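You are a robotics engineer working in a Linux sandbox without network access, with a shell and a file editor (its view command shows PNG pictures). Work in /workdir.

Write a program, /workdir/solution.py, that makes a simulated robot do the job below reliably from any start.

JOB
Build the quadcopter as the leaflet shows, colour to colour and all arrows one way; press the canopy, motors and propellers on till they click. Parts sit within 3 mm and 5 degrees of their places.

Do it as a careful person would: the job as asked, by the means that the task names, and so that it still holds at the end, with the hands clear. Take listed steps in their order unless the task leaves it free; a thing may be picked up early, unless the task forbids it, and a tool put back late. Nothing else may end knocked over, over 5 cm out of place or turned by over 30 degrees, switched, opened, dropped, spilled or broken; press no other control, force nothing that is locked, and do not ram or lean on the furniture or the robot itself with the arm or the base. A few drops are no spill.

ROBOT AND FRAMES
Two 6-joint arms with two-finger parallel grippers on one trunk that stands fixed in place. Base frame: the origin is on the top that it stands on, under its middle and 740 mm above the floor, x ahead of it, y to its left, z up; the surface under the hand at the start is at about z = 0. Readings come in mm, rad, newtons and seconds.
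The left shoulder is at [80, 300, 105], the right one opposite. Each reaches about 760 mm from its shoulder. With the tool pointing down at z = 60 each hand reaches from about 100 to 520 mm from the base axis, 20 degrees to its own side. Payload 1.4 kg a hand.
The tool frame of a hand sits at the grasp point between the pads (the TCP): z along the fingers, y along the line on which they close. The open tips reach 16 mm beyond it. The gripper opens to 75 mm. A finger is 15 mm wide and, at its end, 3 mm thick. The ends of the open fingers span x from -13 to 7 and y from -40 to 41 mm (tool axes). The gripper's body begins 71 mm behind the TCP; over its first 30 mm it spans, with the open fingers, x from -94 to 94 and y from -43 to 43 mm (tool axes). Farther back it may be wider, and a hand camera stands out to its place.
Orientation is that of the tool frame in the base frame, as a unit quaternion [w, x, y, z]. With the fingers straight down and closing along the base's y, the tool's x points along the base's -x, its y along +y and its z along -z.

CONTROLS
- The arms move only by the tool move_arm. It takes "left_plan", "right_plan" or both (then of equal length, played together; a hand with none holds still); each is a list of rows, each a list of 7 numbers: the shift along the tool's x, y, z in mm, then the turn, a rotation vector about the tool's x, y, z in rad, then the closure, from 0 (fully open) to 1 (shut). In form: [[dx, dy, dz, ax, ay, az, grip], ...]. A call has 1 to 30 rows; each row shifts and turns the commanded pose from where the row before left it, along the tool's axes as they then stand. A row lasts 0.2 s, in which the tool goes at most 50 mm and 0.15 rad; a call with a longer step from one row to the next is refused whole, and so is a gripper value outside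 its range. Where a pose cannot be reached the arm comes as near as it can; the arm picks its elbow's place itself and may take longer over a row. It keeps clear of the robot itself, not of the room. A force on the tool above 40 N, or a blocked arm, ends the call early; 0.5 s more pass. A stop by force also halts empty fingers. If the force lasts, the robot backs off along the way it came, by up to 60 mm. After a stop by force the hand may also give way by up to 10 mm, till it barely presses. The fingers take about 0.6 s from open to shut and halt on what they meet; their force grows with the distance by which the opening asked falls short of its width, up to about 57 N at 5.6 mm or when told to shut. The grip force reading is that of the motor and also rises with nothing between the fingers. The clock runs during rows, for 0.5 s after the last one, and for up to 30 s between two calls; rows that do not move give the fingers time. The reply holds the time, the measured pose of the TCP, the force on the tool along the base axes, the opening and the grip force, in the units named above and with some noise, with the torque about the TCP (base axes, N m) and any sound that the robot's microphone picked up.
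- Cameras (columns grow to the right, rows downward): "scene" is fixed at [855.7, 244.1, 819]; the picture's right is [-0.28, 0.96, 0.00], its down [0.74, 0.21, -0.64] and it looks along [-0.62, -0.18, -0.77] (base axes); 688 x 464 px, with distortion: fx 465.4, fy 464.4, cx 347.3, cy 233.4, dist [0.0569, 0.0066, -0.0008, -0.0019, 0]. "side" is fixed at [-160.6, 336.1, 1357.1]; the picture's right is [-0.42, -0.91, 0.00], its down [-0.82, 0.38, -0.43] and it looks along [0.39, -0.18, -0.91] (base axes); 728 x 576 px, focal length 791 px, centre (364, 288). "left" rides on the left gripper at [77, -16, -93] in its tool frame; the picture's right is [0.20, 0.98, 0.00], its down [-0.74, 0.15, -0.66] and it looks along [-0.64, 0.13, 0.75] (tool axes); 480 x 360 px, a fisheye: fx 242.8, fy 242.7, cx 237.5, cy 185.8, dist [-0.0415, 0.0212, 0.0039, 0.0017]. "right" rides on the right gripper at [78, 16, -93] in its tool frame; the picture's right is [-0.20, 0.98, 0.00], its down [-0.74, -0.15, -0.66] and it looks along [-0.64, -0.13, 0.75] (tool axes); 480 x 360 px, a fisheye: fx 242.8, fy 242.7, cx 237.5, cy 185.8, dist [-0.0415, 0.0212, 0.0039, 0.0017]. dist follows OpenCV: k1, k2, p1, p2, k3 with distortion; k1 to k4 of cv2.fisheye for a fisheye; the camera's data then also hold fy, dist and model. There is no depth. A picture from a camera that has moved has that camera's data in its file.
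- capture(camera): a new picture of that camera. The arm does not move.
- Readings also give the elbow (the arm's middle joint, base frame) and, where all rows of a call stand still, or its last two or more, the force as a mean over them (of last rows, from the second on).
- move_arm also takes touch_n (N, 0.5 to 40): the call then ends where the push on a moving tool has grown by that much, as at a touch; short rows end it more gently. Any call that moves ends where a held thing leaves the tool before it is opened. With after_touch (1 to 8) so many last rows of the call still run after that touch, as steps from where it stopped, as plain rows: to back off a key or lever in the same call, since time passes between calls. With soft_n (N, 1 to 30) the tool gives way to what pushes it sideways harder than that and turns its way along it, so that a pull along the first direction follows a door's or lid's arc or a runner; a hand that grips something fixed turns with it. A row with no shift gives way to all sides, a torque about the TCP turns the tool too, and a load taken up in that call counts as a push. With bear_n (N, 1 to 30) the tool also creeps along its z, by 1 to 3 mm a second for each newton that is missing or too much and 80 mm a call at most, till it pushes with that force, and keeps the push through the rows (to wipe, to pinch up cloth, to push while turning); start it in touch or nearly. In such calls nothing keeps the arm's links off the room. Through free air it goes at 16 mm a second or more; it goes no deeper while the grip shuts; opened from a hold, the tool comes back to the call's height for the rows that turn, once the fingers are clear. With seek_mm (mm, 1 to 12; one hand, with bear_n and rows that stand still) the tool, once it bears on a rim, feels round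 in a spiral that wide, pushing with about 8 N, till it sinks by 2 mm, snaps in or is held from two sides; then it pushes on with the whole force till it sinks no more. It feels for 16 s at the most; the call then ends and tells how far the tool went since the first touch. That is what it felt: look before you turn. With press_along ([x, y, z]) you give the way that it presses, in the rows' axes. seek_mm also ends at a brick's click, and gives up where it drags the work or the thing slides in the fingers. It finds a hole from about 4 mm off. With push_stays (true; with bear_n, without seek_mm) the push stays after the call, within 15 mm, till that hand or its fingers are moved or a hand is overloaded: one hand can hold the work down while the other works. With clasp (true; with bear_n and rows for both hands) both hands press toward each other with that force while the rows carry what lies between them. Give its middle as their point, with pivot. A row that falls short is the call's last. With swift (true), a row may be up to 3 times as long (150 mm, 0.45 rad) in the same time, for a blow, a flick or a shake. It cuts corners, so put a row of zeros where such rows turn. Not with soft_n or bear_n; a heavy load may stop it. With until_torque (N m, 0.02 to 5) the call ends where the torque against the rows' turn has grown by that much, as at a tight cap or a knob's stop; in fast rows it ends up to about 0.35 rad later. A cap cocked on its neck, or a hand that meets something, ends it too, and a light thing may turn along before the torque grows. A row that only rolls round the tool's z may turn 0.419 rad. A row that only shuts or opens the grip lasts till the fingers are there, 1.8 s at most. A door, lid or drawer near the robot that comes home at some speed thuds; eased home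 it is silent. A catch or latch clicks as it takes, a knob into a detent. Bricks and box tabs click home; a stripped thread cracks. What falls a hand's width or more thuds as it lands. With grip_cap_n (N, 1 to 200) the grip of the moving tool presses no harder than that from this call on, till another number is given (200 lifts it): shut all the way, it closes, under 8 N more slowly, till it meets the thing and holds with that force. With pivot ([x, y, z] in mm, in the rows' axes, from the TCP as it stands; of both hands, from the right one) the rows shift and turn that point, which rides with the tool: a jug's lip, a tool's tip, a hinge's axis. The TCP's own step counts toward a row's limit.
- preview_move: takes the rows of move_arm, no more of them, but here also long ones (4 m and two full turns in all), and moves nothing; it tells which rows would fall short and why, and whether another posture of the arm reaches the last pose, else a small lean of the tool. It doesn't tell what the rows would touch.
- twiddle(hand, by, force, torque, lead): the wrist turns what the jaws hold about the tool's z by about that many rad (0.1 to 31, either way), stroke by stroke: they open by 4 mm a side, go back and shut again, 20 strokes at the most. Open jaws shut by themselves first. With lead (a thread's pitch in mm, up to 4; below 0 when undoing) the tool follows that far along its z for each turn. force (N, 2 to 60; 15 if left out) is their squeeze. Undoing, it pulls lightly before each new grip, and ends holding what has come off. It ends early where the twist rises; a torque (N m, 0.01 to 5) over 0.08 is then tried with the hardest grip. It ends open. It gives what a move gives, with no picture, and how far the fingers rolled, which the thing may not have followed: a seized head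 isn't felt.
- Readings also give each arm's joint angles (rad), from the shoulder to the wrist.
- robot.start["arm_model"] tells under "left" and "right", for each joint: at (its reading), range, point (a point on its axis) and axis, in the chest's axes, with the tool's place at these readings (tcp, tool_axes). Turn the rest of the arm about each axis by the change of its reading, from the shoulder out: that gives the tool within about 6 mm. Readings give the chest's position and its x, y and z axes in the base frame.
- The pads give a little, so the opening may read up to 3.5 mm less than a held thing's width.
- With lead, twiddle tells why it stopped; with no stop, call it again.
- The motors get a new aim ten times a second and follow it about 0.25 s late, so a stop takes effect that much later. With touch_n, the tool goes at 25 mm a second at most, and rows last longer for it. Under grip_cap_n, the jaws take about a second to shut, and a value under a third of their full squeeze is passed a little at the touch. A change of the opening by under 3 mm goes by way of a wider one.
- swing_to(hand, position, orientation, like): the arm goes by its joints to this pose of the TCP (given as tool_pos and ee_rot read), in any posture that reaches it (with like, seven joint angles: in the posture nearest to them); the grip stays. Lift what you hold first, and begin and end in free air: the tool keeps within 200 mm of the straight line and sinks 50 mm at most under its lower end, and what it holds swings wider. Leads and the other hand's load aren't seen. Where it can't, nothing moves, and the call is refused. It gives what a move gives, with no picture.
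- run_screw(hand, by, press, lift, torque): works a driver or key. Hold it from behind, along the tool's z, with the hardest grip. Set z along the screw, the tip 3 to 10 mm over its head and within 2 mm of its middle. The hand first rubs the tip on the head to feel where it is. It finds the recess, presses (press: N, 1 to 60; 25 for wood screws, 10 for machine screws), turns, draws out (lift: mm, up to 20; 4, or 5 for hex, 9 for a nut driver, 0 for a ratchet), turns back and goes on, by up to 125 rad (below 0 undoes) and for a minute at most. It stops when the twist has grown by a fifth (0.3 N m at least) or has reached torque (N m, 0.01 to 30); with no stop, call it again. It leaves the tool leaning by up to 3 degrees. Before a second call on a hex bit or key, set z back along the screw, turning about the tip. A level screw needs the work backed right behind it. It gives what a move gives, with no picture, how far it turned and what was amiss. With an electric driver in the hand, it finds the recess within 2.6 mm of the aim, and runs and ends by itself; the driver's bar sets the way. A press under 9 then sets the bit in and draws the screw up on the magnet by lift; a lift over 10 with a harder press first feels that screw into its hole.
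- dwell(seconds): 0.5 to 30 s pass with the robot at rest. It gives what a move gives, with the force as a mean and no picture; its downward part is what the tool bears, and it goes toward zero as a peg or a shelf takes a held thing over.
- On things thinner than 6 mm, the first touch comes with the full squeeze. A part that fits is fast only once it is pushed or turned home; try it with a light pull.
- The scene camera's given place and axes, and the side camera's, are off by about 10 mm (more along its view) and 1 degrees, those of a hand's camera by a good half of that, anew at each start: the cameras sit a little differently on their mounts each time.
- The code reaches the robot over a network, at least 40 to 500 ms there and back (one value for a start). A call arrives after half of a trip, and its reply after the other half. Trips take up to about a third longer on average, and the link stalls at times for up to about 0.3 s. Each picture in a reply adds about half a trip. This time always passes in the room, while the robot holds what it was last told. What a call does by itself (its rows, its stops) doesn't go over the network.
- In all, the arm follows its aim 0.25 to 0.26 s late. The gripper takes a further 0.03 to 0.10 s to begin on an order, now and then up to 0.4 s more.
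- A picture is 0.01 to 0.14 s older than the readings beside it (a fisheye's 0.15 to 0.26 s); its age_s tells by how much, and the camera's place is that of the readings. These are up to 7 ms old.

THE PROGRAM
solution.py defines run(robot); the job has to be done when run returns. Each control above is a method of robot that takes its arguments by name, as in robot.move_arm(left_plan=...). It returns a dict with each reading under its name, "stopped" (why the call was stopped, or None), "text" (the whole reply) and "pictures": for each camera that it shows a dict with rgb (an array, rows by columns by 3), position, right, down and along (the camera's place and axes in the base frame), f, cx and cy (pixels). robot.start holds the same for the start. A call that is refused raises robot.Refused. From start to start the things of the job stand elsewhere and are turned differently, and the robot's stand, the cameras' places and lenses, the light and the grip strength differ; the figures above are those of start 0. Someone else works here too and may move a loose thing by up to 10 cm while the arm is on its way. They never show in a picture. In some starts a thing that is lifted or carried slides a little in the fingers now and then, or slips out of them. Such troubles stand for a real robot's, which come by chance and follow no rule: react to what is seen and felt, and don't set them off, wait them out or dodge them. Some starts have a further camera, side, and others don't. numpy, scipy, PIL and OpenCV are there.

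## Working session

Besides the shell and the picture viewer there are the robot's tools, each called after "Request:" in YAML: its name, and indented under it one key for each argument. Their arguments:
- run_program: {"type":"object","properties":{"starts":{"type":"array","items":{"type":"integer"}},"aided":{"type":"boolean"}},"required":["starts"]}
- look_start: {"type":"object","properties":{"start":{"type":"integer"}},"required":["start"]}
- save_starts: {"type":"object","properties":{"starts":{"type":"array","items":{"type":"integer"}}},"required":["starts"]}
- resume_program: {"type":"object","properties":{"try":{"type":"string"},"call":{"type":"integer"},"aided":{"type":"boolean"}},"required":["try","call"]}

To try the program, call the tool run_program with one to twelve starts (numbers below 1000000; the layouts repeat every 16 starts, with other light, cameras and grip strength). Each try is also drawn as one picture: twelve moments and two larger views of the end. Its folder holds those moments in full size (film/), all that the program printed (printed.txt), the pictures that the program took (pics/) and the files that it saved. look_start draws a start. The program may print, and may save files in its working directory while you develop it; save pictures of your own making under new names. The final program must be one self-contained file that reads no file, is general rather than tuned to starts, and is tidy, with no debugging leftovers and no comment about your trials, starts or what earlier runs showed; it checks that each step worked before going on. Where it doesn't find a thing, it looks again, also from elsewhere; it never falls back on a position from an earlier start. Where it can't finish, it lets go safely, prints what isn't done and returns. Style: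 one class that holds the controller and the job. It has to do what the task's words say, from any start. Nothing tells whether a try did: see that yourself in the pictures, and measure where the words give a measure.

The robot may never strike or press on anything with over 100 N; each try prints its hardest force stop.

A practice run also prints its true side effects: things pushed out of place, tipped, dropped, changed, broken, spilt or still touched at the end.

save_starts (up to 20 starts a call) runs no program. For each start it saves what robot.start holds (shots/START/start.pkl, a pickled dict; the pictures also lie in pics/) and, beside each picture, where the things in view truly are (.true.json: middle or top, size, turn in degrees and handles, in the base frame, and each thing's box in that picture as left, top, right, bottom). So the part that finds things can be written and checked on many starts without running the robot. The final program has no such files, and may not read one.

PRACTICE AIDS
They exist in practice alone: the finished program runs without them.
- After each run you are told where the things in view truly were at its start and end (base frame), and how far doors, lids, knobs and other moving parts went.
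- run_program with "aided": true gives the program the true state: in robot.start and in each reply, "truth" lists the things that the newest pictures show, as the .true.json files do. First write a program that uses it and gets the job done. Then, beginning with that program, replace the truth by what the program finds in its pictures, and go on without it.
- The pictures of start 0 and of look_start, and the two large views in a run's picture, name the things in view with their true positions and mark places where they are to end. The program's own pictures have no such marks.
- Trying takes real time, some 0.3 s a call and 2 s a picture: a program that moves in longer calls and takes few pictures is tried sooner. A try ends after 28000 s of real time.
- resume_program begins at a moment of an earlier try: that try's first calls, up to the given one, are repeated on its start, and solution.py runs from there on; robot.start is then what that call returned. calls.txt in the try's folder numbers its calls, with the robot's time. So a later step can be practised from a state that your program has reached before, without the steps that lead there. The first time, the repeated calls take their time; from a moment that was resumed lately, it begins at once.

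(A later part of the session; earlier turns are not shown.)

```bash
cd /workdir && cat src/d_arm.py src/f_move.py
```

```text
# ---------------------------------------------------------------------------- arms

JOINTS = [0, 1, 3, 4, 5, 6]
STIFFNESS = np.array([80, 80, 80, 10, 10, 10]) * 1e3  # N mm / rad
TRAIL = np.array([4, 10, 7, 8, 7, 6]) * 1e-3  # how far friction keeps a joint behind its aim
# An arm's errors, row by row: joint offsets, sag per N m, backlash, the pose of its foot,
# the pose of its hand, and a rest that changes with the posture.
ERROR_MEAN = np.array([[0, 0, 0, 0, 0, 0], [0, 1e-3, 0, .01, .01, 0], [-3e-3, -6e-4, -4e-4, -1e-3, -1e-3, -1e-3],
                       [0, 0, 0, 0, -.012, 0], [0, 0, 0, 0, 0, 0], [0, 0, 0, 0, 0, 0]]).ravel()
ERROR_SIGMA = np.array([[.02, .02, .02, .05, .05, .05], [0, 1e-3, 1e-3, 5e-3, 6e-3, 4e-3], [5e-4] * 6,
                        [7, 5, 2, .004, .006, 0], [.7, .7, .7, .004, .004, .004], [.6, .6, .4, .003, .003, .003]]).ravel()
ERRORS = len(ERROR_MEAN)


def make_arm(name, start):
    model = start["arm_model"][name]
    chest = from_axes(start["chest axes"], start["chest position"])
    zero, limits, points, axes = (np.array(model[key], float)[JOINTS] for key in ("at", "range", "point", "axis"))
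    points, axes = apply(chest, points), unit(axes) @ chest[:3, :3].T
    twists = np.zeros((6, 4, 4))
    twists[:, :3, :3] = np.cross(np.eye(3), axes[:, None])
    twists[:, :3, 3] = np.cross(points, axes)
    return Record(name=name, side=np.sign(points[0, 1]), zero=zero, low=limits[:, 0], high=limits[:, 1],
                  points=points, axes=axes, twists=twists, tool=chest @ from_axes(model["tool_axes"], model["tcp"]),
                  errors=ERROR_MEAN.copy(), angles=zero.copy(), trail=TRAIL.copy(), bias=np.zeros(6),
                  aim=None, command=None, goal=None, grip=0.0, opening=75.0, load=None, held_width=0,
                  camera=None, camera_score=-1)


def linkage(arm, angles):
    """The tool's pose as the robot reads it, and the joints' axes and points, for (stacks of) angles."""
    where, axes, points = np.eye(4), [], []
    for k, twist in enumerate(arm.twists):
        turn = (angles[..., k] - arm.zero[k])[..., None, None]
        where = where @ (np.eye(4) + np.sin(turn) * twist + (1 - np.cos(turn)) * (twist @ twist))
        axes.append(where[..., :3, :3] @ arm.axes[k])
        points.append(where[..., :3, :3] @ arm.points[k] + where[..., :3, 3])
    return where @ arm.tool, np.stack(axes, -2), np.stack(points, -2)


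def true_tool(arm, angles, pull=0, change=0):
    """The tool's true pose and its Jacobian; pull is the joints' aim less their angles."""
    offset, sag, backlash, foot, hand, rest = (arm.errors + change).reshape(6, 6)
    tool, axes, points = linkage(arm, angles)
    middles = np.concatenate([(points[..., 1:4, :] + points[..., 2:5, :]) / 2, apply(tool, np.array([[0, 0, -110]]))], -2)
    weights = np.array([11.8, 9.8, 6.9, 7.8]) * (np.arange(6)[:, None] <= [1, 2, 3, 5])
    moment = weights @ middles - weights.sum(1)[:, None] * points
    load = (axes[..., 1] * moment[..., 0] - axes[..., 0] * moment[..., 1]) / 1e3
    tool, axes, points = linkage(arm, angles + offset + sag * load + backlash * np.tanh(pull / .004))
    jacobian = np.concatenate([np.cross(axes, tool[..., None, :3, 3] - points), axes], -1).swapaxes(-1, -2)
    stand = pose(arm.points[0] + foot[:3], foot[3:]) @ pose(-arm.points[0])
    return stand @ tool @ pose(*(hand + rest).reshape(2, 3)), jacobian


def joint_angles(arm, goals, angles=None, margin=.03):
    """Angles for (stacks of) true tool poses, and by how much each falls short; place goes before turn."""
    if angles is None:
        x, y = np.moveaxis(goals[..., :2, 3] - arm.points[0, :2], -1, 0)
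        angles = np.multiply.outer(np.arctan2(y, x) * arm.axes[0, 2], np.eye(6)[0]) + [0, .3, 1.6, 1.1, 1.57, 0]
    low, high, scale = arm.low + margin, arm.high - margin, np.array([1, 1, 1, 50, 50, 50])
    for _ in range(24):
        tool, jacobian = true_tool(arm, angles)
        miss, free = gap(goals, tool) * scale, np.ones(angles.shape, bool)
        if np.abs(miss).max() < .02:
            break
        for _ in range(2):
            usable = (jacobian * scale[:, None] * free[..., None, :]).swapaxes(-1, -2)
            step = solve(usable @ usable.swapaxes(-1, -2) + 20 * np.eye(6), usable @ miss[..., None])[..., 0]
            free &= ~((angles <= low) & (step < 0) | (angles >= high) & (step > 0))
        angles = np.clip(angles + step / np.maximum(np.abs(step).max(-1, keepdims=True) / .4, 1), low, high)
    return angles, norm(miss, axis=-1)


@lru_cache(maxsize=None)
def hand_points(opening, side):
    """Points on the fingers, their rack, the camera and the wrist of the left (1) or right (-1) hand."""
    ends = finger_shape(opening).ends
    fingers = np.unique(np.linspace(ends[:, 0], ends[:, 1], 4).reshape(-1, 3).round(), axis=0)
    rack = list(product(np.linspace(-94, 34, 5), (-43, 0, 43), (-71, -100)))
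    camera = list(product((62, 96), (-36 * side, 4 * side), (-76, -112)))
    wrist = list(product((-100, -45, 0), (-40, 40), (-160, -230)))
    return np.vstack([fingers, rack, camera, wrist])


def in_steps(arm, start, end, stride):
    """Joint angles from start to end, in steps that each move the tool by stride at most."""
    tools = linkage(arm, np.linspace(start, end, 9))[0]
    count = 8 * (norm(gap(tools[1:], tools[:-1]).reshape(-1, 2, 3), axis=2) / [stride, .14]).max()
    return np.linspace(start, end, int(count) + 2)[1:]


def closure(opening):
    return float(np.clip(1 - opening / 75, 0, 1))



    # ------------------------------------------------------------------------ moving

    def aim_at_rest(self, arm):
        arm.aim, arm.command = arm.angles.copy(), linkage(arm, arm.angles)[0]

    def renew_command(self, arm):
        """Rows give only steps, so the commanded pose drifts; a swing on the spot sets it anew."""
        angles = np.clip(arm.aim, arm.low + .02, arm.high - .02)
        tool = linkage(arm, angles)[0]
        place, turn = tool[:3, 3].round(1), Rotation.from_matrix(tool[:3, :3]).as_quat().round(4)
        with suppress(self.robot.Refused):
            self.read(self.robot.swing_to(hand=arm.name, position=place.tolist(), orientation=np.roll(turn, 1).tolist(),
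                                          like=np.insert(angles, 2, 0).tolist()))
            arm.aim, arm.command = angles, pose(place, Rotation.from_quat(turn).as_rotvec())

    def send(self, arm, aims, rest=1, **options):
        """Plays joint aims as rows, rounded so that the commanded pose stays known, then rests for some rows."""
        aims, rows = np.clip(aims, arm.low + .004, arm.high - .004), []
        for tool in linkage(arm, aims)[0]:
            shift, turn = gap(inv(arm.command) @ tool, pose()).reshape(2, 3)
            arm.command = arm.command @ pose(shift.round(1), turn.round(4))
            rows.append([*shift.round(1).tolist(), *turn.round(4).tolist(), arm.grip])
        rows += [[0] * 6 + [arm.grip]] * rest
        arm.aim = aims[-1]
        for first in range(0, len(rows), 30):
            reply = self.robot.move_arm(**{arm.name + "_plan": rows[first:first + 30]}, **options)
            self.read(reply)
            if reply["stopped"] or "short by" in reply["text"]:
                self.aim_at_rest(arm)
                raise RuntimeError(reply["stopped"] or f"the {arm.name} arm fell short")

    def follow(self, arm, corners, stride=40, rest=1):
        """Goes through these joint angles, aiming ahead by as much as friction holds each joint back."""
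        aims, angles = [], arm.angles
        for corner in corners:
            way = np.sign(corner - angles) * (np.abs(corner - angles) > .002)
            aims = aims or [angles + arm.bias + arm.trail * way]
            goal = corner + arm.bias + arm.trail * way
            aims += list(in_steps(arm, aims[-1], goal, stride))
            angles = corner
        self.send(arm, [*in_steps(arm, arm.aim, aims[0], 40), *aims[1:]], rest)
        return way

    def learn_friction(self, arm, way):
        surprise = np.clip(arm.aim - arm.angles - arm.bias - arm.trail * way, -.008, .008) * np.abs(way)
        arm.bias += .1 * surprise
        arm.trail = np.clip(arm.trail + .1 * surprise * way, .3 * TRAIL, 2 * TRAIL)

    def move(self, arm, goal, stride=12, rest=1):
        """Takes the tool straight to a pose nearby."""
        start = self.tool(arm)
        step = gap(goal, start)
        line = np.array([nudged(start, share * step) for share in np.linspace(0, 1, int(norm(step[:3]) / 24) + 2)[1:]])
        return self.follow(arm, joint_angles(arm, line, np.tile(arm.angles, (len(line), 1)), .015)[0], stride, rest)

    def settle(self, arm, goal, within):
        """Corrects till the tool is near enough to a pose; returns how far off it is."""
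        for _ in range(4):
            self.learn_friction(arm, self.move(arm, goal, 8))
            miss = norm(gap(goal, self.tool(arm))[:3])
            if miss < within:
                break
            within *= 1.25
        return miss

    def aloft(self, arm, angles):
        """Angles at which hand and load have risen straight up to the safe height."""
        tool, points = true_tool(arm, angles)[0], hand_points(75, arm.side)
        if arm.load:
            points = np.vstack([points, apply(arm.load.local, arm.load.shape.corners)])
        return joint_angles(arm, raised(tool, max(SAFE_HEIGHT - apply(tool, points)[:, 2].min(), 0)), angles)[0]

    def drawn_in(self, arm, angles):
        """Angles at which the hand has drawn back from the leaflet ahead and from the mast between the arms."""
        inward = -arm.side * arm.axes[0, 2]
        angles = np.r_[inward * min(inward * angles[0], 1), angles[1:]]
        tool = true_tool(arm, angles)[0]
        out = tool[:2, 3] - arm.points[0, :2]
        tool[:2, 3] += unit(out) * max(200 - norm(out), 0) - out * max(tool[0, 3] - 310, 0) / max(out[0], 1)
        return joint_angles(arm, tool, angles)[0]

    def route(self, arm, goal):
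        """Joint angles that lead up and over everything to a pose, or to the safe height above it."""
        start, end = self.aloft(arm, arm.angles), self.aloft(arm, joint_angles(arm, goal)[0])
        corners = [start, end]
        if abs(end[0] - start[0]) > .2 or abs(end[5] - start[5]) > .5:
            across = np.linspace(self.drawn_in(arm, start), self.drawn_in(arm, end), 3)
            corners[1:1] = [self.aloft(arm, angles) for angles in across]
        return [a for a, b in zip(corners, corners[1:]) if norm(a - b) > .02 < norm(a - arm.angles)] + [end]

    def travel(self, arm, goal):
        arm.goal = goal
        self.learn_friction(arm, self.follow(arm, self.route(arm, goal), 25 if arm.load else 40, rest=2))
        self.renew_command(arm)

    def rise(self, arm):
        self.move(arm, true_tool(arm, self.aloft(arm, arm.angles))[0])

    def station(self, arm, turn, reach, height, lean, roll):
        turn, lean, roll = np.radians([-arm.side * turn, lean, -arm.side * roll])
        return yawed(turn, (*arm.points[0, :2], height)) @ pose((reach, 0, 0), (0, -lean, 0)) @ DOWN @ yawed(roll)

    def park(self, arm):
        if norm(gap(self.station(arm, *PARK), self.tool(arm))[:3]) > 40:
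            self.working = arm
            self.travel(arm, self.station(arm, *PARK))

    def take_turn(self, arm):
        """One arm works at a time, with the other one out of its way."""
        for other in self.arms:
            if other is not arm:
                self.park(other)
        self.working = arm

    def set_fingers(self, arm, opening, squeeze=200):
        arm.grip = closure(opening)
        self.send(arm, [arm.aim], 3, grip_cap_n=squeeze)

    def line_up(self, arm, part, goal):
        """Trims the wrist till a swing of the shoulder alone takes the part to goal; returns that swing.

        A dying wiggle frees the wrist's joints from their friction, so that they come to rest on their aims.
        """
        joints, terms = ([1, 3, 4], [0, 1, 2]) if part.radius else ([1, 3, 4, 5], [0, 1, 2, 5])
        wrist = np.arange(6) >= 3
        wiggle = np.outer(np.linspace(3.5, 0, 14) * (-1) ** np.arange(14), TRAIL * wrist)
        for count in range(8):
            tool, jacobian = true_tool(arm, arm.angles)
            held = self.where(part)
            jacobian[:3] += np.cross(jacobian[3:].T, held[:3, 3] - tool[:3, 3]).T
            step = np.zeros(6)
            step[joints] = solve(jacobian[np.ix_(terms, joints)], gap(goal, held)[terms])
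            miss = np.hypot(norm(jacobian[:2] @ (step * wrist)), 40 * step[5])
            if miss > 12:
                raise RuntimeError(f"the {part.name} can't be brought over its place")
            if count and miss < .5 + .06 * count or count == 7:
                return step[1]
            self.send(arm, arm.angles + arm.bias + step * wrist + wiggle, 2)
            arm.bias += .2 * np.clip(arm.aim - arm.angles - arm.bias, -.006, .006)

    def lower(self, arm, depth):
        """Lowers the hand slowly by depth, or till it stands on something; returns what is left to go."""
        level = self.tool(arm)[2, 3] - depth
        for _ in range(8):
            step = depth if depth < 11 else 8
            self.move(arm, raised(self.tool(arm), -step), 1)
            before, depth = depth, self.tool(arm)[2, 3] - level
            if depth < 3 or before - depth < step / 3:
                break
        return depth

    def press(self, arm, forces):
        """Pushes straight down with a slack wrist, harder and harder till there is a sound, and eases off."""
        heard = self.heard
        for force in forces:
            if self.clicked() or self.heard != heard:
                break
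            push = -force * true_tool(arm, arm.angles)[1][2] / STIFFNESS
            push[1:3] += arm.trail[1:3] * np.sign(push[1:3])
            self.send(arm, in_steps(arm, arm.aim, arm.angles + arm.bias + push, 1.5), 2)
        self.send(arm, in_steps(arm, arm.aim, arm.angles + arm.bias, 8))

    # ------------------------------------------------------------------------ planning

    def room(self, arm, angles, tools, part):
        """How much room the hand has at each of these poses, up to 8 mm; below 0 it touches something."""
        hand = hand_points(part.width + 12, arm.side)
        points = apply(tools, hand)
        x, y, z = np.moveaxis(points, -1, 0)
        shoulder, elbow = linkage(arm, angles)[2][:, None, 1:3].transpose(2, 0, 1, 3)
        along = np.maximum(((points - shoulder) * unit(elbow - shoulder)).sum(2, keepdims=True), 0)
        rooms = [z - np.where(hand[:, 2] < -50, 16, -3),  # table and trays
                 np.hypot(x, y) - np.where(z < 90, 62, 38),  # the mast between the arms
                 (norm(points - shoulder - along * unit(elbow - shoulder), axis=2) - 42) / 4]  # its own upper arm
        rooms += [distance_to(shape, apply(inv(where), points), 8) for shape, where in self.others(part)]
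        return np.min(rooms, (0, 2))

    def cost(self, arm, tools, part, slack=.2):
< truncated lines 275-308 >
...       options = [(cost + extra, margin, *more) for cost, *more in options if cost < np.inf
                   for extra, margin in ((0, 10), (6, 3))]
        for _, margin, arm, tool, *more in sorted(options, key=lambda option: option[0])[:100]:
            self.take_turn(arm)
            if not arm.load and arm.grip != closure(opening):
                self.set_fingers(arm, opening)
            if self.is_clear(arm, tool, margin):
                return arm, tool, *more
        return None

    def plan(self, part):
        """The easiest arm for a part, the tool's pose on it before and after closing, and the width held."""
        options = []
        for arm in self.arms:
            if part.radius and tilt_of(part.pose) > 1:
                holds, width = fallen_grasps(part)
                onward = DETOUR * holds[:, 2, 2]
            else:
                (holds, onward), width = self.holds(arm, part), part.width
                if part.kind == "propeller":
                    holds = np.vstack([pose((x, 0, 0)) @ holds for x in (0, BLADE, -BLADE)])
                    onward = np.r_[onward, onward + 4, onward + 4]
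            for cant in CANTS[:1] if len(holds) > 100 else CANTS:
                canted = part.pose @ holds @ pose((0, 0, 16), (cant, 0, 0)) @ pose((0, 0, -16))
                tools = raised(canted, max((width / 2 + 9) * abs(np.sin(cant)) - part.at[2] + 4, 0))
                costs = self.cost(arm, tools, part, slack=8) + onward + DETOUR * abs(cant) / CANTS[2]
                options += [(cost, arm, tool, hold) for cost, tool, hold in zip(costs, tools, holds)]
        choice = self.choose(options, width + (9 if self.failed else 14))
        if not choice:
            part.lost = True
            raise RuntimeError("no hand can take it where it lies")
        arm, tool, hold = choice
        return arm, inv(part.pose) @ tool, hold, width

    def bare_spots(self, part):
        """A few places on the table with room for a part, the nearer the middle the better."""
        room = CELL * cv2.distanceTransform(np.pad(self.bare, 1).astype(np.uint8), cv2.DIST_L2, 5)[1:-1, 1:-1]
        for shape, where in self.others(part):
            room = np.minimum(room, norm(TABLE - where[:3, 3], axis=2) - norm(shape.corners[:, :2], axis=1).max())
        merit = np.minimum(room, norm(part.shape.corners, axis=1).max() + 15) - .04 * norm(TABLE - [240, 0, 0], axis=2)
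        for _ in range(3):
            spot = TABLE.reshape(-1, 3)[merit.argmax()]
            merit[norm(TABLE - spot, axis=2) < 60] -= 12
            yield spot

    # ------------------------------------------------------------------------ the steps

    def look_from(self, arm, goal):
        if self.choose([(0, arm, goal)]):
            self.travel(arm, goal)
            self.look(arm)

    def find(self, thing):
        """Looks round till a thing's place is certain, first near its last place."""
        views = [(arm, self.station(arm, *view)) for arm in self.arms for view in FURTHER_VIEWS]
        while views and not certain(thing):
            if thing.pose is not None:
                views.sort(key=lambda view: norm((view[1] @ [0, 0, 140, 1] - thing.pose[:, 3])[:2]))
            self.look_from(*views.pop(0))
        return certain(thing)

    def confirm(self, arm, thing):
        """Looks, and makes sure that a thing is still where it was."""
        before = thing.pose
        thing.lost = thing.name not in self.look(arm)
        if thing.lost or norm(gap(thing.pose, before) * [1, 1, 1, 40, 40, 40]) > 25:
            raise RuntimeError(f"the {thing.name} is not where it was last seen")

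    def close_on(self, arm, part, approach, width):
        """Shuts the fingers on a part. They narrow where they land on a tray's rim, and go higher where they pinch it."""
        part.handled = True
        for height in (0, 5.5, 8):
            goal = raised(part.pose @ approach, height)
            if self.settle(arm, goal, 1.4) > 3:
                self.move(arm, raised(self.tool(arm), 1))
                self.set_fingers(arm, width + 3)
                if self.settle(arm, goal, 2) > 7:
                    raise RuntimeError(f"the fingers did not get down to the {part.name}")
            self.forget(part.slots, 1, spread(2, 2, .5, .02, .02, .05))
            self.set_fingers(arm, 0)
            if arm.opening < width + .7:
                break
            self.set_fingers(arm, arm.opening + 6)
        if not width - 4.5 < arm.opening < width + .7:
            raise RuntimeError(f"the fingers missed the {part.name}")

    def pick(self, part):
        arm, approach, hold, width = self.plan(part)
        self.travel(arm, part.pose @ approach)
        self.confirm(arm, part)
        above = apply(part.pose, part.shape.corners)[:, 2].max() - (part.pose @ approach @ [0, 0, 16, 1])[2] + 10
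        self.settle(arm, raised(part.pose @ approach, above), 3)
        self.confirm(arm, part)
        self.close_on(arm, part, approach, width)
        tips = hold @ pose((0, 0, 16))
        slip = gap(inv(self.tool(arm)) @ part.pose @ tips, pose((0, 0, 16))) * [1, 0, 1, 0, 1, 0]
        part.local, part.doubt = nudged(pose((0, 0, 16)), slip) @ inv(tips), spread(1.5, .4, .7, .03, .03, .1)
        part.holder, arm.load, arm.held_width = arm, part, arm.opening
        self.rise(arm)
        if part.name not in self.look(arm) and width < 6:
            self.let_go(arm)
            raise RuntimeError(f"the {part.name} is not in the hand")

    def draw_off(self, arm):
        self.move(arm, self.tool(arm) @ pose((0, 0, -25)), 6)
        self.rise(arm)

    def let_go(self, arm):
        part = arm.load
        part.pose, part.holder, arm.load = self.where(part), None, None
        self.forget(part.slots, 0, spread(2, 2, 1.5, .03, .03, .05))
        self.set_fingers(arm, arm.opening + 12)
        self.draw_off(arm)

    def put_down(self, arm, part):
        """Stands a part on bare table, turned so that a new grasp serves better.

        Where the hand can't lean far enough, the part is left tipped and falls onto its foot, or else its side.
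        """
        rests = np.array([yawed(turn, spot) for spot in self.bare_spots(part) for turn in ANY_TURN[::2]])
        onward = np.full(len(rests), 2.0 * DETOUR)
        for other in self.arms:
            holds, at_seat = self.holds(other, part)
            onward = np.minimum(onward, (self.cost(other, rests[:, None] @ holds[:28], part) + at_seat[:28]).min(1))
        options = []
        axis = unit(np.array([1e-6 - part.local[2, 1], part.local[2, 0] * (part.kind != "propeller"), 0]))
        for tilt in np.radians([0, 10, 20, 28, 90, 120, 125, 180]):
            tipped = pose(turn=tilt * axis)
            tools = rests @ raised(tipped, -apply(tipped, part.shape.corners)[:, 2].min()) @ inv(part.local)
            costs = self.cost(arm, tools, part) + onward + 12 * tilt
            options += [(cost, arm, tool, rest) for cost, tool, rest in zip(costs, tools, rests)]
        choice = self.choose(options)
        if not choice:
            raise RuntimeError("there is no room to put it down")
        _, goal, rest = choice
        self.travel(arm, goal)
        self.settle(arm, raised(goal, 9), 3)
        self.lower(arm, self.tool(arm)[2, 3] - goal[2, 3] + 1.5)
        self.press(arm, [])
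        self.let_go(arm)
        part.pose = rest
        self.forget(part.slots, 1, spread(4, 4, 1, 0, 0, .05))
        part.lost = True
        self.look(arm)

    def enter(self, arm, part, turn, attempt):
        """Lines a held part up over its place and lowers it in; later attempts feel round the place."""
        mouth = pose((0, 0, part.entry - part.seat))
        self.settle(arm, raised(self.seat(part, turn) @ mouth, 5) @ inv(part.local), 2.5)
        if part.kind == "propeller":
            self.set_fingers(arm, 0, 8 + 2 * attempt)  # a firm grip would prise the motor out of its cup
        self.confirm(arm, self.frame)
        goal = self.seat(part, turn) @ mouth
        if attempt > 1:
            goal[:2, 3] += 1.3 * np.cos(2.4 * attempt), 1.3 * np.sin(2.4 * attempt)
        hover = raised(goal, 5) @ inv(part.local)
        if norm(gap(hover, self.tool(arm))[:5] * [1, 1, 1.5, 120, 120]) > 4.5:
            self.settle(arm, hover, 2.5)
        swing = self.line_up(arm, part, goal) - 3.5 / true_tool(arm, arm.angles)[1][2, 1]
        self.forget(self.frame.slots, 1, spread(1.5, 1.5, 0, 0, 0, .015))
        self.follow(arm, [arm.angles + swing * np.eye(6)[1]], 1.2)
        proud = 2.3 * (part.kind == "propeller")
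        if self.clicked():
            return True
        height = proud + self.lower(arm, self.where(part)[2, 3] - self.seat(part)[2, 3] - proud)
        return height < min(part.entry - part.seat, 8) - 2.4

    def press_home(self, part, height, width):
        """Presses on a part that is in its place: with shut fingers on its top, or with a grip of this width."""
        holds = np.array([grasp((0, 0, height), turn, lean) for turn in (part.grips if width else ANY_TURN)
                          for lean in LEANS])
        tools = self.frame.pose @ self.mounting(part) @ holds
        opening = width + 12 if width else 0
        choice = self.choose([(cost + .3 * (arm is not self.working), arm, tool, hold) for arm in self.arms
                              for cost, tool, hold in zip(self.cost(arm, tools, part), tools, holds)], opening)
        if not choice:
            return
        arm, tool, hold = choice
        self.travel(arm, tool)
        self.confirm(arm, self.frame)
        self.settle(arm, raised(self.frame.pose @ self.mounting(part) @ hold, 28 if width else 8), 2)
        self.confirm(arm, self.frame)
        self.settle(arm, raised(self.frame.pose @ self.mounting(part) @ hold, 0 if width else 4), 1.5)
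        if width:
            self.set_fingers(arm, 0)
        else:
            self.lower(arm, (self.tool(arm) - self.frame.pose @ self.mounting(part) @ hold)[2, 3])
        self.press(arm, FORCES)
        self.forget(self.frame.slots, 1, spread(1, 1, 0, 0, 0, .01))
        if width:
            self.set_fingers(arm, opening)
        self.draw_off(arm)

    def insert(self, arm, part):
        """Brings a held part into its place; False if that can't be done with this hold on it."""
        tools = np.array([self.seat(part, turn) @ inv(part.local) for turn in part.alike])
        costs = self.cost(arm, tools, part, slack=1.5)
        from_above = tilt_of(part.local) > 2.4
        choice = from_above and self.choose([(cost, arm, *more) for cost, *more in zip(costs, tools, part.alike)])
        if not choice:
            return False
        _, tool, turn = choice
        self.travel(arm, tool)
        self.confirm(arm, self.frame)
        for attempt in range(7):
            if self.enter(arm, part, turn, attempt):
                return True
            part.doubt = part.doubt + spread(1, .2, 1, .01, .03, .01)
            self.move(arm, raised(self.tool(arm), part.entry + 5 - self.where(part)[2, 3]), 4)
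        self.failed.append(tool)
        return False

    def sits_right(self, part):
        """Whether a part is seen in its place; one that is still to be pressed stands a little proud and loose."""
        misses = gap(np.array([self.seat(part, turn) for turn in part.alike]), part.pose) / (2 if part.presses else 1)
        return norm(misses[0, :2]) < 2.8 and abs(misses[0, 2]) < 2.8 and norm(misses[:, 3:], axis=1).min() < .085

    def carry(self, part):
        """Takes a part to its place, or else to where it can be taken better."""
        if not part.holder:
            self.pick(part)
        arm = part.holder
        if self.insert(arm, part):
            self.press(arm, part.forces)
            self.let_go(arm)
            part.lost = part.name not in self.look(arm)
        else:
            self.put_down(arm, part)

    def secure(self, part):
        """Presses a placed part till it clicks; after a pop also the parts round it, till the loose one is fast."""
        suspects = sorted((self.topmost | {part.place: part}).values(),
                          key=lambda other: norm(np.subtract(other.place, part.place)))
        for suspect, press in [(suspect, press) for suspect in suspects for press in suspect.presses]:
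            self.press_home(suspect, *press)
            if self.clicked() or "pop" not in self.heard:
                break
        return self.clicked()

    def recover(self):
        """After trouble: notes a part that has slipped away, frees the hand, and looks."""
        arm, part = self.working, self.working.load
        if part and arm.opening < arm.held_width - 3:
            part.pose, part.holder, part.lost, arm.load = self.where(part), None, True, None
            part.pose[2, 3] = 0
            self.forget(part.slots, 0, spread(10, 10, 3, .05, .05, .2))
        elif arm.goal is not None:
            self.failed.append(arm.goal)
        with suppress(RuntimeError, self.robot.Refused):
            if not arm.load and arm.grip == 1:
                self.set_fingers(arm, arm.opening + 12)
            self.rise(arm)
        self.renew_command(arm)
        self.look(arm)

    def mount(self, part):
        self.heard, self.failed = "", []
        for _ in range(12):
            try:
                while self.unseen_views:
                    self.look_from(*self.unseen_views.pop(0))
                if self.clicked() and part.holder:
                    self.let_go(part.holder)
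                if self.clicked():
                    return True
                if not (self.find(self.frame) and self.find(part)):
                    return False
                if not part.holder and self.sits_right(part) and (
                        not part.presses or self.secure(part) or self.secure(part)):
                    return True
                self.carry(part)
            except (RuntimeError, self.robot.Refused) as trouble:
                print(f"{part.name}: {trouble}")
                self.recover()
        return False

    def join(self, part):
        """From here on a mounted part counts as a piece of the frame, and local is its pose on that."""
        part.local, self.topmost[part.place] = self.mounting(part), part
        solids = [(apply(part.local, np.array(corners)), paint) for corners, paint in part.shape.solids]
        self.frame.shape = make_shape(self.frame.shape.solids + solids)

    def build(self):
        while self.parts and self.mount(self.parts[0]):
            self.join(self.parts.pop(0))
        for arm in self.arms * 2:
            try:
                if arm.load:
                    self.put_down(arm, arm.load)
                self.park(arm)
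            except (RuntimeError, self.robot.Refused) as trouble:
                print(trouble)
                self.recover()
        print("Not mounted: " + ", ".join(part.name for part in self.parts) if self.parts else "The quadcopter is built.")


def run(robot):
    QuadcopterBuilder(robot).build()
```

```bash
cd /workdir && cat src/e_job.py | head -330
```

```text
# ---------------------------------------------------------------------------- the job

ANY_TURN = np.radians(np.arange(0, 360, 15))
NO_TURN, HALF_TURNS, QUARTER_TURNS = ANY_TURN[:1], ANY_TURN[::12], ANY_TURN[::6]
FORCES = (2, 3.5, 5, 7, 10)  # of a press, in newtons
# For each kind of part:
#   level, span  height and least and greatest length of the patch of colour that gives it away
#   facings      turns that it may have against the length of that patch
#   rock         how far it may be tilted where it stands
#   radius       of a round part, which may also lie on its side
#   grips, at    turns of the hand round it, and the place of the finger tips on it
#   width        between the fingers
#   alike        turns that leave it as good as before
#   entry, seat  its height over the frame's feet where it first meets its place, and when home
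#   forces       with which it is pressed while still in the hand
#   presses      for a part that has yet to click: heights of the finger tips on it, each with the width
#                held (0: shut fingers on its top); a propeller's second one is on the motor under it
KINDS = {
    "frame": dict(rock=.002),
    "battery": dict(level=15, span=(20, 50), facings=QUARTER_TURNS[:2], rock=.01, radius=0,
                    grips=HALF_TURNS + np.pi / 2, at=(0, 0, 9), width=28, alike=HALF_TURNS,
                    entry=23, seat=16, forces=FORCES[:1], presses=[]),
    "board": dict(level=6, span=(45, 95), facings=QUARTER_TURNS, rock=.12, radius=0,
                  grips=QUARTER_TURNS, at=(0, 8, 4.5), width=21, alike=NO_TURN,
                  entry=42, seat=36, forces=FORCES[:1], presses=[]),
    "canopy": dict(level=45, span=(20, 48), facings=ANY_TURN[::2], rock=.01, radius=0,
                   grips=HALF_TURNS + np.pi / 2, at=(0, 0, 20), width=55, alike=NO_TURN,
                   entry=40, seat=16, forces=FORCES, presses=[(45, 0)]),
    "motor": dict(level=16, span=(7, 38), facings=NO_TURN, rock=.01, radius=8.3,
                  grips=ANY_TURN, at=(0, 0, 15.3), width=16.5, alike=ANY_TURN,
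                  entry=24, seat=16, forces=FORCES, presses=[(15.3, 16.5)]),
    "propeller": dict(level=11, span=(22, 95), facings=NO_TURN, rock=.06, radius=6.3,
                      grips=HALF_TURNS, at=(0, 0, 5), width=12.5, alike=ANY_TURN,
                      entry=46, seat=38, forces=(), presses=[(16.3, 0), (-7, 16.5)]),
}
LEANS = np.radians([-30, -20, -10, 0, 10, 20, 30])  # of the hand about the line on which it closes
CANTS = np.radians([0, -12, 12, -24, 24])  # across that line: the part turns along as the fingers close
SAFE_HEIGHT = 78  # of the lowest point of hand and load on the way
# Stations of a hand: the arm's turn toward the middle, reach, height, outward lean and outward roll (degrees).
# The arms don't swing outward, where other people's things stand; a rolled hand looks that way instead.
FIRST_VIEWS = [(-6, 300, 150, 15, 25), (22, 300, 150, 15, 0), (58, 300, 150, 15, 0), (85, 170, 140, 0, 0),
               (50, 170, 140, 0, -45), (20, 170, 140, 0, 0), (0, 170, 140, 0, 70)]
FURTHER_VIEWS = [(turn, *station, roll) for roll in (0, 80, -80) for station, turns in (
    ((320, 170, 32), (-4, 20, 44)), ((260, 150, 8), (66, 36, 4)), ((160, 140, 0), (0, 35, 70))) for turn in turns]
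PARK = (-10, 190, 130, 0, 0)
CELL = 5
TABLE = np.moveaxis(np.mgrid[90:460:CELL, -400:401:CELL, :1][..., 0], 0, -1)  # where a part may be put down
DETOUR = 20  # the cost of putting a part down to take it anew


def make_thing(kind, paint, solids, place=(0, 0)):
    """A part or the frame; while an arm is its holder, local is its pose in the tool frame.

    Eyes are the places from which it has been seen, and merit is its best score from there.
    """
    return Record(name=f"{paint} {kind}" if any(place) else kind, kind=kind, paint=paint, shape=make_shape(solids),
                  place=place, pose=None, lost=True, eyes=[], merit=0, handled=False, holder=None, local=None,
                  doubt=None, **KINDS[kind])


def certain(thing):
    """A second view tells a thing on the table from its drawing on the leaflet."""
    return not thing.lost and norm(np.ptp(thing.eyes, axis=0)) > 50


def grasp(tips, turn, lean):
    return yawed(turn, tips) @ pose(turn=(0, -lean, 0)) @ DOWN @ pose((0, 0, -16))


def standing_grasps(part, turns):
    """Tool poses on a standing part, by turn round it and by lean."""
    return np.array([[raised(grasp(part.at, turn, lean), 6 * abs(np.sin(lean))) for lean in LEANS] for turn in turns])


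def fallen_grasps(part):
    """Tool poses on a fallen part, and the width held; one on its side has its y up."""
    y_up = pose(turn=(-np.pi / 2, 0, 0))
    if part.kind == "motor":
        return y_up @ [grasp((0, -10, -3), side * np.pi / 2, side * lean) for side in SIDES for lean in (0, .6)], 16.5
    if tilt_of(part.pose) > 2.4:
        return FLIP @ [grasp((0, 0, 7), turn, 0) for turn in HALF_TURNS], part.width
    blades = [pose((side * BLADE, 0, 11), (side * blade_pitch(part.place), 0, 0)) @ y_up for side in SIDES]
    return np.array([blade @ grasp((0, 0, -3), turn, lean) for blade in blades for turn in HALF_TURNS for lean in LEANS]), 2


class QuadcopterBuilder:
    """Finds the parts, and mounts them one by one in the leaflet's order."""

    def __init__(self, robot):
        self.robot = robot
        self.arms = [make_arm(name, robot.start) for name in ("left", "right")]
        self.frame = make_thing("frame", "dark", frame_solids())
        self.parts = [make_thing("battery", "purple", battery_solids()), make_thing("board", "green", board_solids()),
                      make_thing("canopy", "yellow", canopy_solids())]
        for kind, solids in (("motor", motor_solids), ("propeller", propeller_solids)):
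            self.parts += [make_thing(kind, colour, solids(colour), cup) for colour, cup in CUPS.items()]
        sizes = [ERRORS] * len(self.arms) + [6] * len(self.things)
        for owner, end, size in zip(self.arms + self.things, np.cumsum(sizes), sizes):
            owner.slots = np.arange(end - size, end)
        self.doubt = spread(*ERROR_SIGMA, *ERROR_SIGMA, *[0] * 6 * len(self.things))
        self.topmost = {}  # for each place on the frame, the last part mounted there
        self.bare = np.zeros(TABLE.shape[:2], bool)
        self.unseen_views = [(arm, self.station(arm, *view)) for arm in self.arms for view in FIRST_VIEWS]
        self.working, self.heard, self.failed = self.arms[0], "", []
        self.read(robot.start)
        for arm in self.arms:
            self.aim_at_rest(arm)
            self.find_camera(arm, robot.start["pictures"][arm.name])

    # ------------------------------------------------------------------------ estimates

    @property
    def things(self):
        """The frame with all that is mounted on it, and the parts that are still to go."""
        return [self.frame] + self.parts

    def tool(self, arm, change=0):
        return true_tool(arm, arm.angles, arm.aim - arm.bias - arm.angles, change)[0]

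    def where(self, thing):
        return self.tool(thing.holder) @ thing.local if thing.holder else thing.pose

    def seat(self, part, turn=0):
        return self.frame.pose @ yawed(turn, (*part.place, part.seat))

    def mounting(self, part):
        """A placed part's pose on the frame; one that clicks goes exactly into its seat."""
        local = part.local if self.topmost.get(part.place) is part else inv(self.frame.pose) @ part.pose
        turn = np.arctan2(local[1, 0], local[0, 0]) if part.radius else 0
        return yawed(turn, (*part.place, part.seat)) if part.presses else local

    def clicked(self):
        """Whether the present part has snapped in, and all that has popped loose meanwhile has done so again."""
        return self.heard.count("snap") > self.heard.count("pop")

    def others(self, skipped):
        return [(thing.shape, self.where(thing)) for thing in self.things
                if thing.pose is not None and thing is not skipped]

    def forget(self, slots, keep, fresh):
        self.doubt[slots] *= keep
        self.doubt[:, slots] *= keep
        self.doubt[np.ix_(slots, slots)] += fresh

    def read(self, reply):
        """Takes in a reply's readings; the tool's place is given more finely than the angles."""
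        self.heard += reply.get("heard") or ""
        for arm in self.arms:
            angles = np.array(reply[arm.name + "_joint angles"])[JOINTS]
            tool, axes, points = linkage(arm, angles)
            levers = np.cross(axes, tool[:3, 3] - points)
            angles += (reply[arm.name + "_tool_pos"] - tool[:3, 3]) @ np.linalg.pinv(levers)
            keep = np.exp(-norm(angles - arm.angles) / .5)
            arm.errors[-6:] *= keep
            self.forget(arm.slots[-6:], keep, (1 - keep ** 2) * spread(*ERROR_SIGMA[-6:]))
            arm.angles, arm.opening = angles, reply[arm.name + "_gripper_width"]

    def expectation(self, view, thing, where, fresh=None):
        """How a thing's pose, as this view shows it, hangs on the filter's state, and its doubt."""
        slope = np.zeros((6, len(self.doubt)))
        lever = where[:3, 3] - self.tool(view.arm)[:3, 3]
        slope[:, view.arm.slots] = -np.c_[view.slope[:, :3] + np.cross(view.slope[:, 3:], lever), view.slope[:, 3:]].T
        slope[:, thing.slots] = np.eye(6) * (fresh is None)
        doubt = slope @ self.doubt @ slope.T + spread(.25, .25, .4, .004, .004, .004)
        return slope, doubt if fresh is None else doubt + fresh

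    def fuse(self, view, thing, found):
        slope, doubt = self.expectation(view, thing, thing.pose)
        gain = self.doubt @ slope.T @ inv(doubt)
        change = gain @ gap(found.pose, thing.pose)
        self.doubt -= .99 * gain @ (doubt - found.doubt) @ gain.T
        self.doubt = (self.doubt + self.doubt.T) / 2
        for arm in self.arms:
            arm.errors += change[arm.slots]
        for other in self.things:
            if other.pose is not None:
                other.pose = nudged(other.pose, change[other.slots])
        view.camera = self.tool(view.arm) @ view.arm.camera
        view.seen.add(thing.name)
        thing.eyes.append(view.camera[:3, 3])
        thing.lost, thing.merit = False, max(thing.merit, found.score)

    # ------------------------------------------------------------------------ looking

    def find_camera(self, arm, picture):
        """Finds the camera's true place on the hand from its picture of the open fingers."""
        given = from_axes([picture[axis] for axis in ("right", "down", "along")], picture["position"])
        view = make_view(picture, inv(linkage(arm, arm.angles)[0]) @ given)
        found = fit(view, finger_shape(round(arm.opening)), pose(), spread(8, 8, 8, .012, .012, .012), search=30,
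                    reaches=(12, 8, 5, 3, 2), depths=range(-20, 21, 5), step=4)
        if found.score > arm.camera_score:
            arm.camera, arm.camera_score = inv(found.pose) @ view.camera, found.score

    def take_view(self, arm):
        picture = self.robot.capture(camera=arm.name)["pictures"][arm.name]
        if arm.camera_score < .6 and arm.opening > 72:
            self.find_camera(arm, picture)
        tool = self.tool(arm)
        view = make_view(picture, tool @ arm.camera)
        view.arm, view.seen, view.patches = arm, set(), {}
        view.clear &= ~silhouette(view, finger_shape(round(arm.opening)), tool)
        view.slope = gap(np.array([self.tool(arm, change) for change in 1e-5 * np.eye(ERRORS)]), tool) * 1e5
        return view

    def look(self, arm):
        """Takes a picture and brings all that it shows up to date; returns the names of the things seen."""
        view = self.take_view(arm)
        if arm.load:
            self.track_load(view, arm.load)
        for thing in self.things:
            if thing.pose is not None and not thing.holder:
                self.track(view, thing)
        for thing in self.things:
            if not (thing.holder or thing.name in view.seen or certain(thing) and thing.merit > .8):
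                self.detect(view, thing)
        if not arm.load:
            self.map_table(view)
        return view.seen

    def track(self, view, thing):
        """Looks for a thing where it is thought to be, and checks which way round or up it is."""
        distance = norm(thing.pose[:3, 3] - view.camera[:3, 3])
        corners = project(view, apply(thing.pose, thing.shape.corners))
        if distance > 400 or view.clear[cells(view, corners)].mean() < .15:
            return
        doubt = self.expectation(view, thing, thing.pose)[1]
        search = int(np.clip(3 * view.focal[0] / distance * np.sqrt(doubt.diagonal()[:3].max()), 4, 30))
        on_side = abs(thing.pose[2, 2]) < .5
        priors = [thing.pose]
        if thing.kind in ("board", "canopy"):
            priors.append(thing.pose @ yawed(np.pi))
        elif thing.kind == "propeller" and distance < 220 and thing.pose[2, 3] < 25:
            priors.append(thing.pose @ FLIP @ yawed(np.pi * on_side))
        fits = [fit(view, thing.shape, prior, doubt, self.others(thing), search, (min(search, 8), 3, 2))
                for prior in priors]
        found = fits[0]
        if fits[-1].score > max(found.score + .05, .6) and found.shown > .6:
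            thing.pose, found = priors[-1], fits[-1]
            self.forget(thing.slots, 1, spread(3, 3, 3, .05, .05, .05))
        score, shown = (.35 if on_side else .5, .3) if certain(thing) else (.5, .6)
        if found.score > score and (found.shown > shown or found.size > 60):
            self.fuse(view, thing, found)
        elif found.shown > .6 and (distance < 260 or not certain(thing)):
            thing.lost = True

    def track_load(self, view, part):
        """Finds how a part sits between the fingers; it may have slid."""
        in_hand = Record(**{**vars(view), "camera": view.arm.camera})
        fingers = [(finger_shape(round(view.arm.opening)), pose())]
        stayed = fit(in_hand, part.shape, part.local, part.doubt, fingers, 4)
        slid = fit(in_hand, part.shape, part.local, part.doubt + spread(3, .3, 3, .02, .15, .02), fingers, 20,
                   (8, 5, 3, 2))
        found = slid if slid.score > stayed.score + .08 else stayed
        if found.score > .35:
            part.local, part.doubt = found.pose, found.doubt + spread(.1, .1, .1, .004, .004, .004)
            view.seen.add(part.name)

    def map_table(self, view):
        """Notes which cells of the table show no edge."""
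        light = np.log(cv2.GaussianBlur(view.rgb, (0, 0), 1) + 20)
        smooth = cv2.morphologyEx(light, cv2.MORPH_GRADIENT, np.ones((5, 5))).max(2) < .2
        at = cells(view, project(view, TABLE))
        clear = cv2.erode(view.clear.astype(np.uint8), np.ones((7, 7))) > 0
        shown = clear[at] & (norm(TABLE - view.camera[:3, 3], axis=2) < 1.5 * view.camera[2, 3])
        self.bare[shown] = smooth[at][shown]

    def spots(self, view, paint, level, span):
        """Middle and direction of each unexplained patch of a paint that has this length at this height."""
        key = paint, len(view.seen)
        if key not in view.patches:
            free = view.clear.copy()
            for thing in self.things:
                if thing.name in view.seen and (thing is not self.frame or not self.parts[0].handled):
                    free &= ~silhouette(view, thing.shape, self.where(thing))
            view.patches[key] = patches(view, paint, free)
        for pixels in view.patches[key]:
            middle, size, angle = cv2.minAreaRect(on_level(view, pixels, level)[:, :2].astype(np.float32))
            within_reach = min(norm(middle - arm.points[0, :2]) for arm in self.arms) < 620
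            if span[0] < max(size) < span[1] and within_reach and norm([*middle, level] - view.camera[:3, 3]) < 420:
                yield np.array(middle), np.radians(angle + 90 * (size[1] > size[0]))

    def frame_guesses(self, view):
        """Poses of the frame that would explain two patches of colour as two of its corners."""
        levels = dict.fromkeys(CUPS.values(), 22) | {place: top.seat + top.level for place, top in self.topmost.items()}
        corners = [(complex(*cup), complex(*middle)) for colour, cup in CUPS.items()
                   for middle, _ in self.spots(view, colour, levels[cup], (14, 2 * levels[cup]))]
        for (one, one_at), (two, two_at) in combinations(corners, 2):
            if one != two and .85 < abs((two_at - one_at) / (two - one)) < 1.15:
                turn = (two_at - one_at) / (two - one)
                middle = one_at - turn * one
                yield yawed(np.angle(turn), (middle.real, middle.imag, 0)), .2, self.frame.rock, 0

    def part_guesses(self, view, part):
        """Poses of a part that would explain a patch, each with its doubts in height and tilt and a handicap."""
        for middle, angle in self.spots(view, part.paint, part.level + 2, part.span):
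            for turn in part.facings:
                yield yawed(angle + turn, (*middle, 2)), 2.5 + 20 * part.rock, part.rock + .08 * part.handled, 0
        if part.kind == "propeller" or part.radius and part.lost and not self.unseen_views:
            lying = pose((0, 0, part.radius), (np.pi / 2, 0, 0)) @ pose((0, 0, -part.level))
            for middle, angle in self.spots(view, part.paint, part.radius + 2, part.span):
                for turn in HALF_TURNS if part.kind == "propeller" else ANY_TURN[::3]:
                    yield yawed(angle + turn, (*middle, 2)) @ lying, 2.5, .05, .04
        if part.handled:
            for middle, angle in self.spots(view, part.paint, part.level + part.seat, part.span):
                if norm(middle - self.frame.pose[:2, 3]) < 100:
                    for turn in part.facings:
                        yield yawed(angle + turn, (*middle, part.seat + 3)), 8, .15, .04

    def detect(self, view, thing):
        """Looks for a thing all over a picture."""
        best, needed, others = None, .55 if thing.lost else thing.merit + .1 * certain(thing), self.others(thing)
        guesses = self.frame_guesses(view) if thing is self.frame else self.part_guesses(view, thing)
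        for guess, height, rock, handicap in guesses:
            fresh = spread(20, 20, height, rock, rock, .3)
            doubt = self.expectation(view, thing, guess, fresh)[1]
            found = fit(view, thing.shape, guess, doubt, others, 10, (8, 5, 3, 2))
            if found.score - handicap > needed and found.shown > .6:
                best, needed = (guess, fresh, found), found.score - handicap
        if best:
            (thing.pose, fresh, found), thing.eyes, thing.merit = best, [], 0
            self.forget(thing.slots, 0, fresh)
            self.fuse(view, thing, found)
```

```bash
cd /workdir && cat src/e_job.py | tail -n +331
```

```text
(no output)
```

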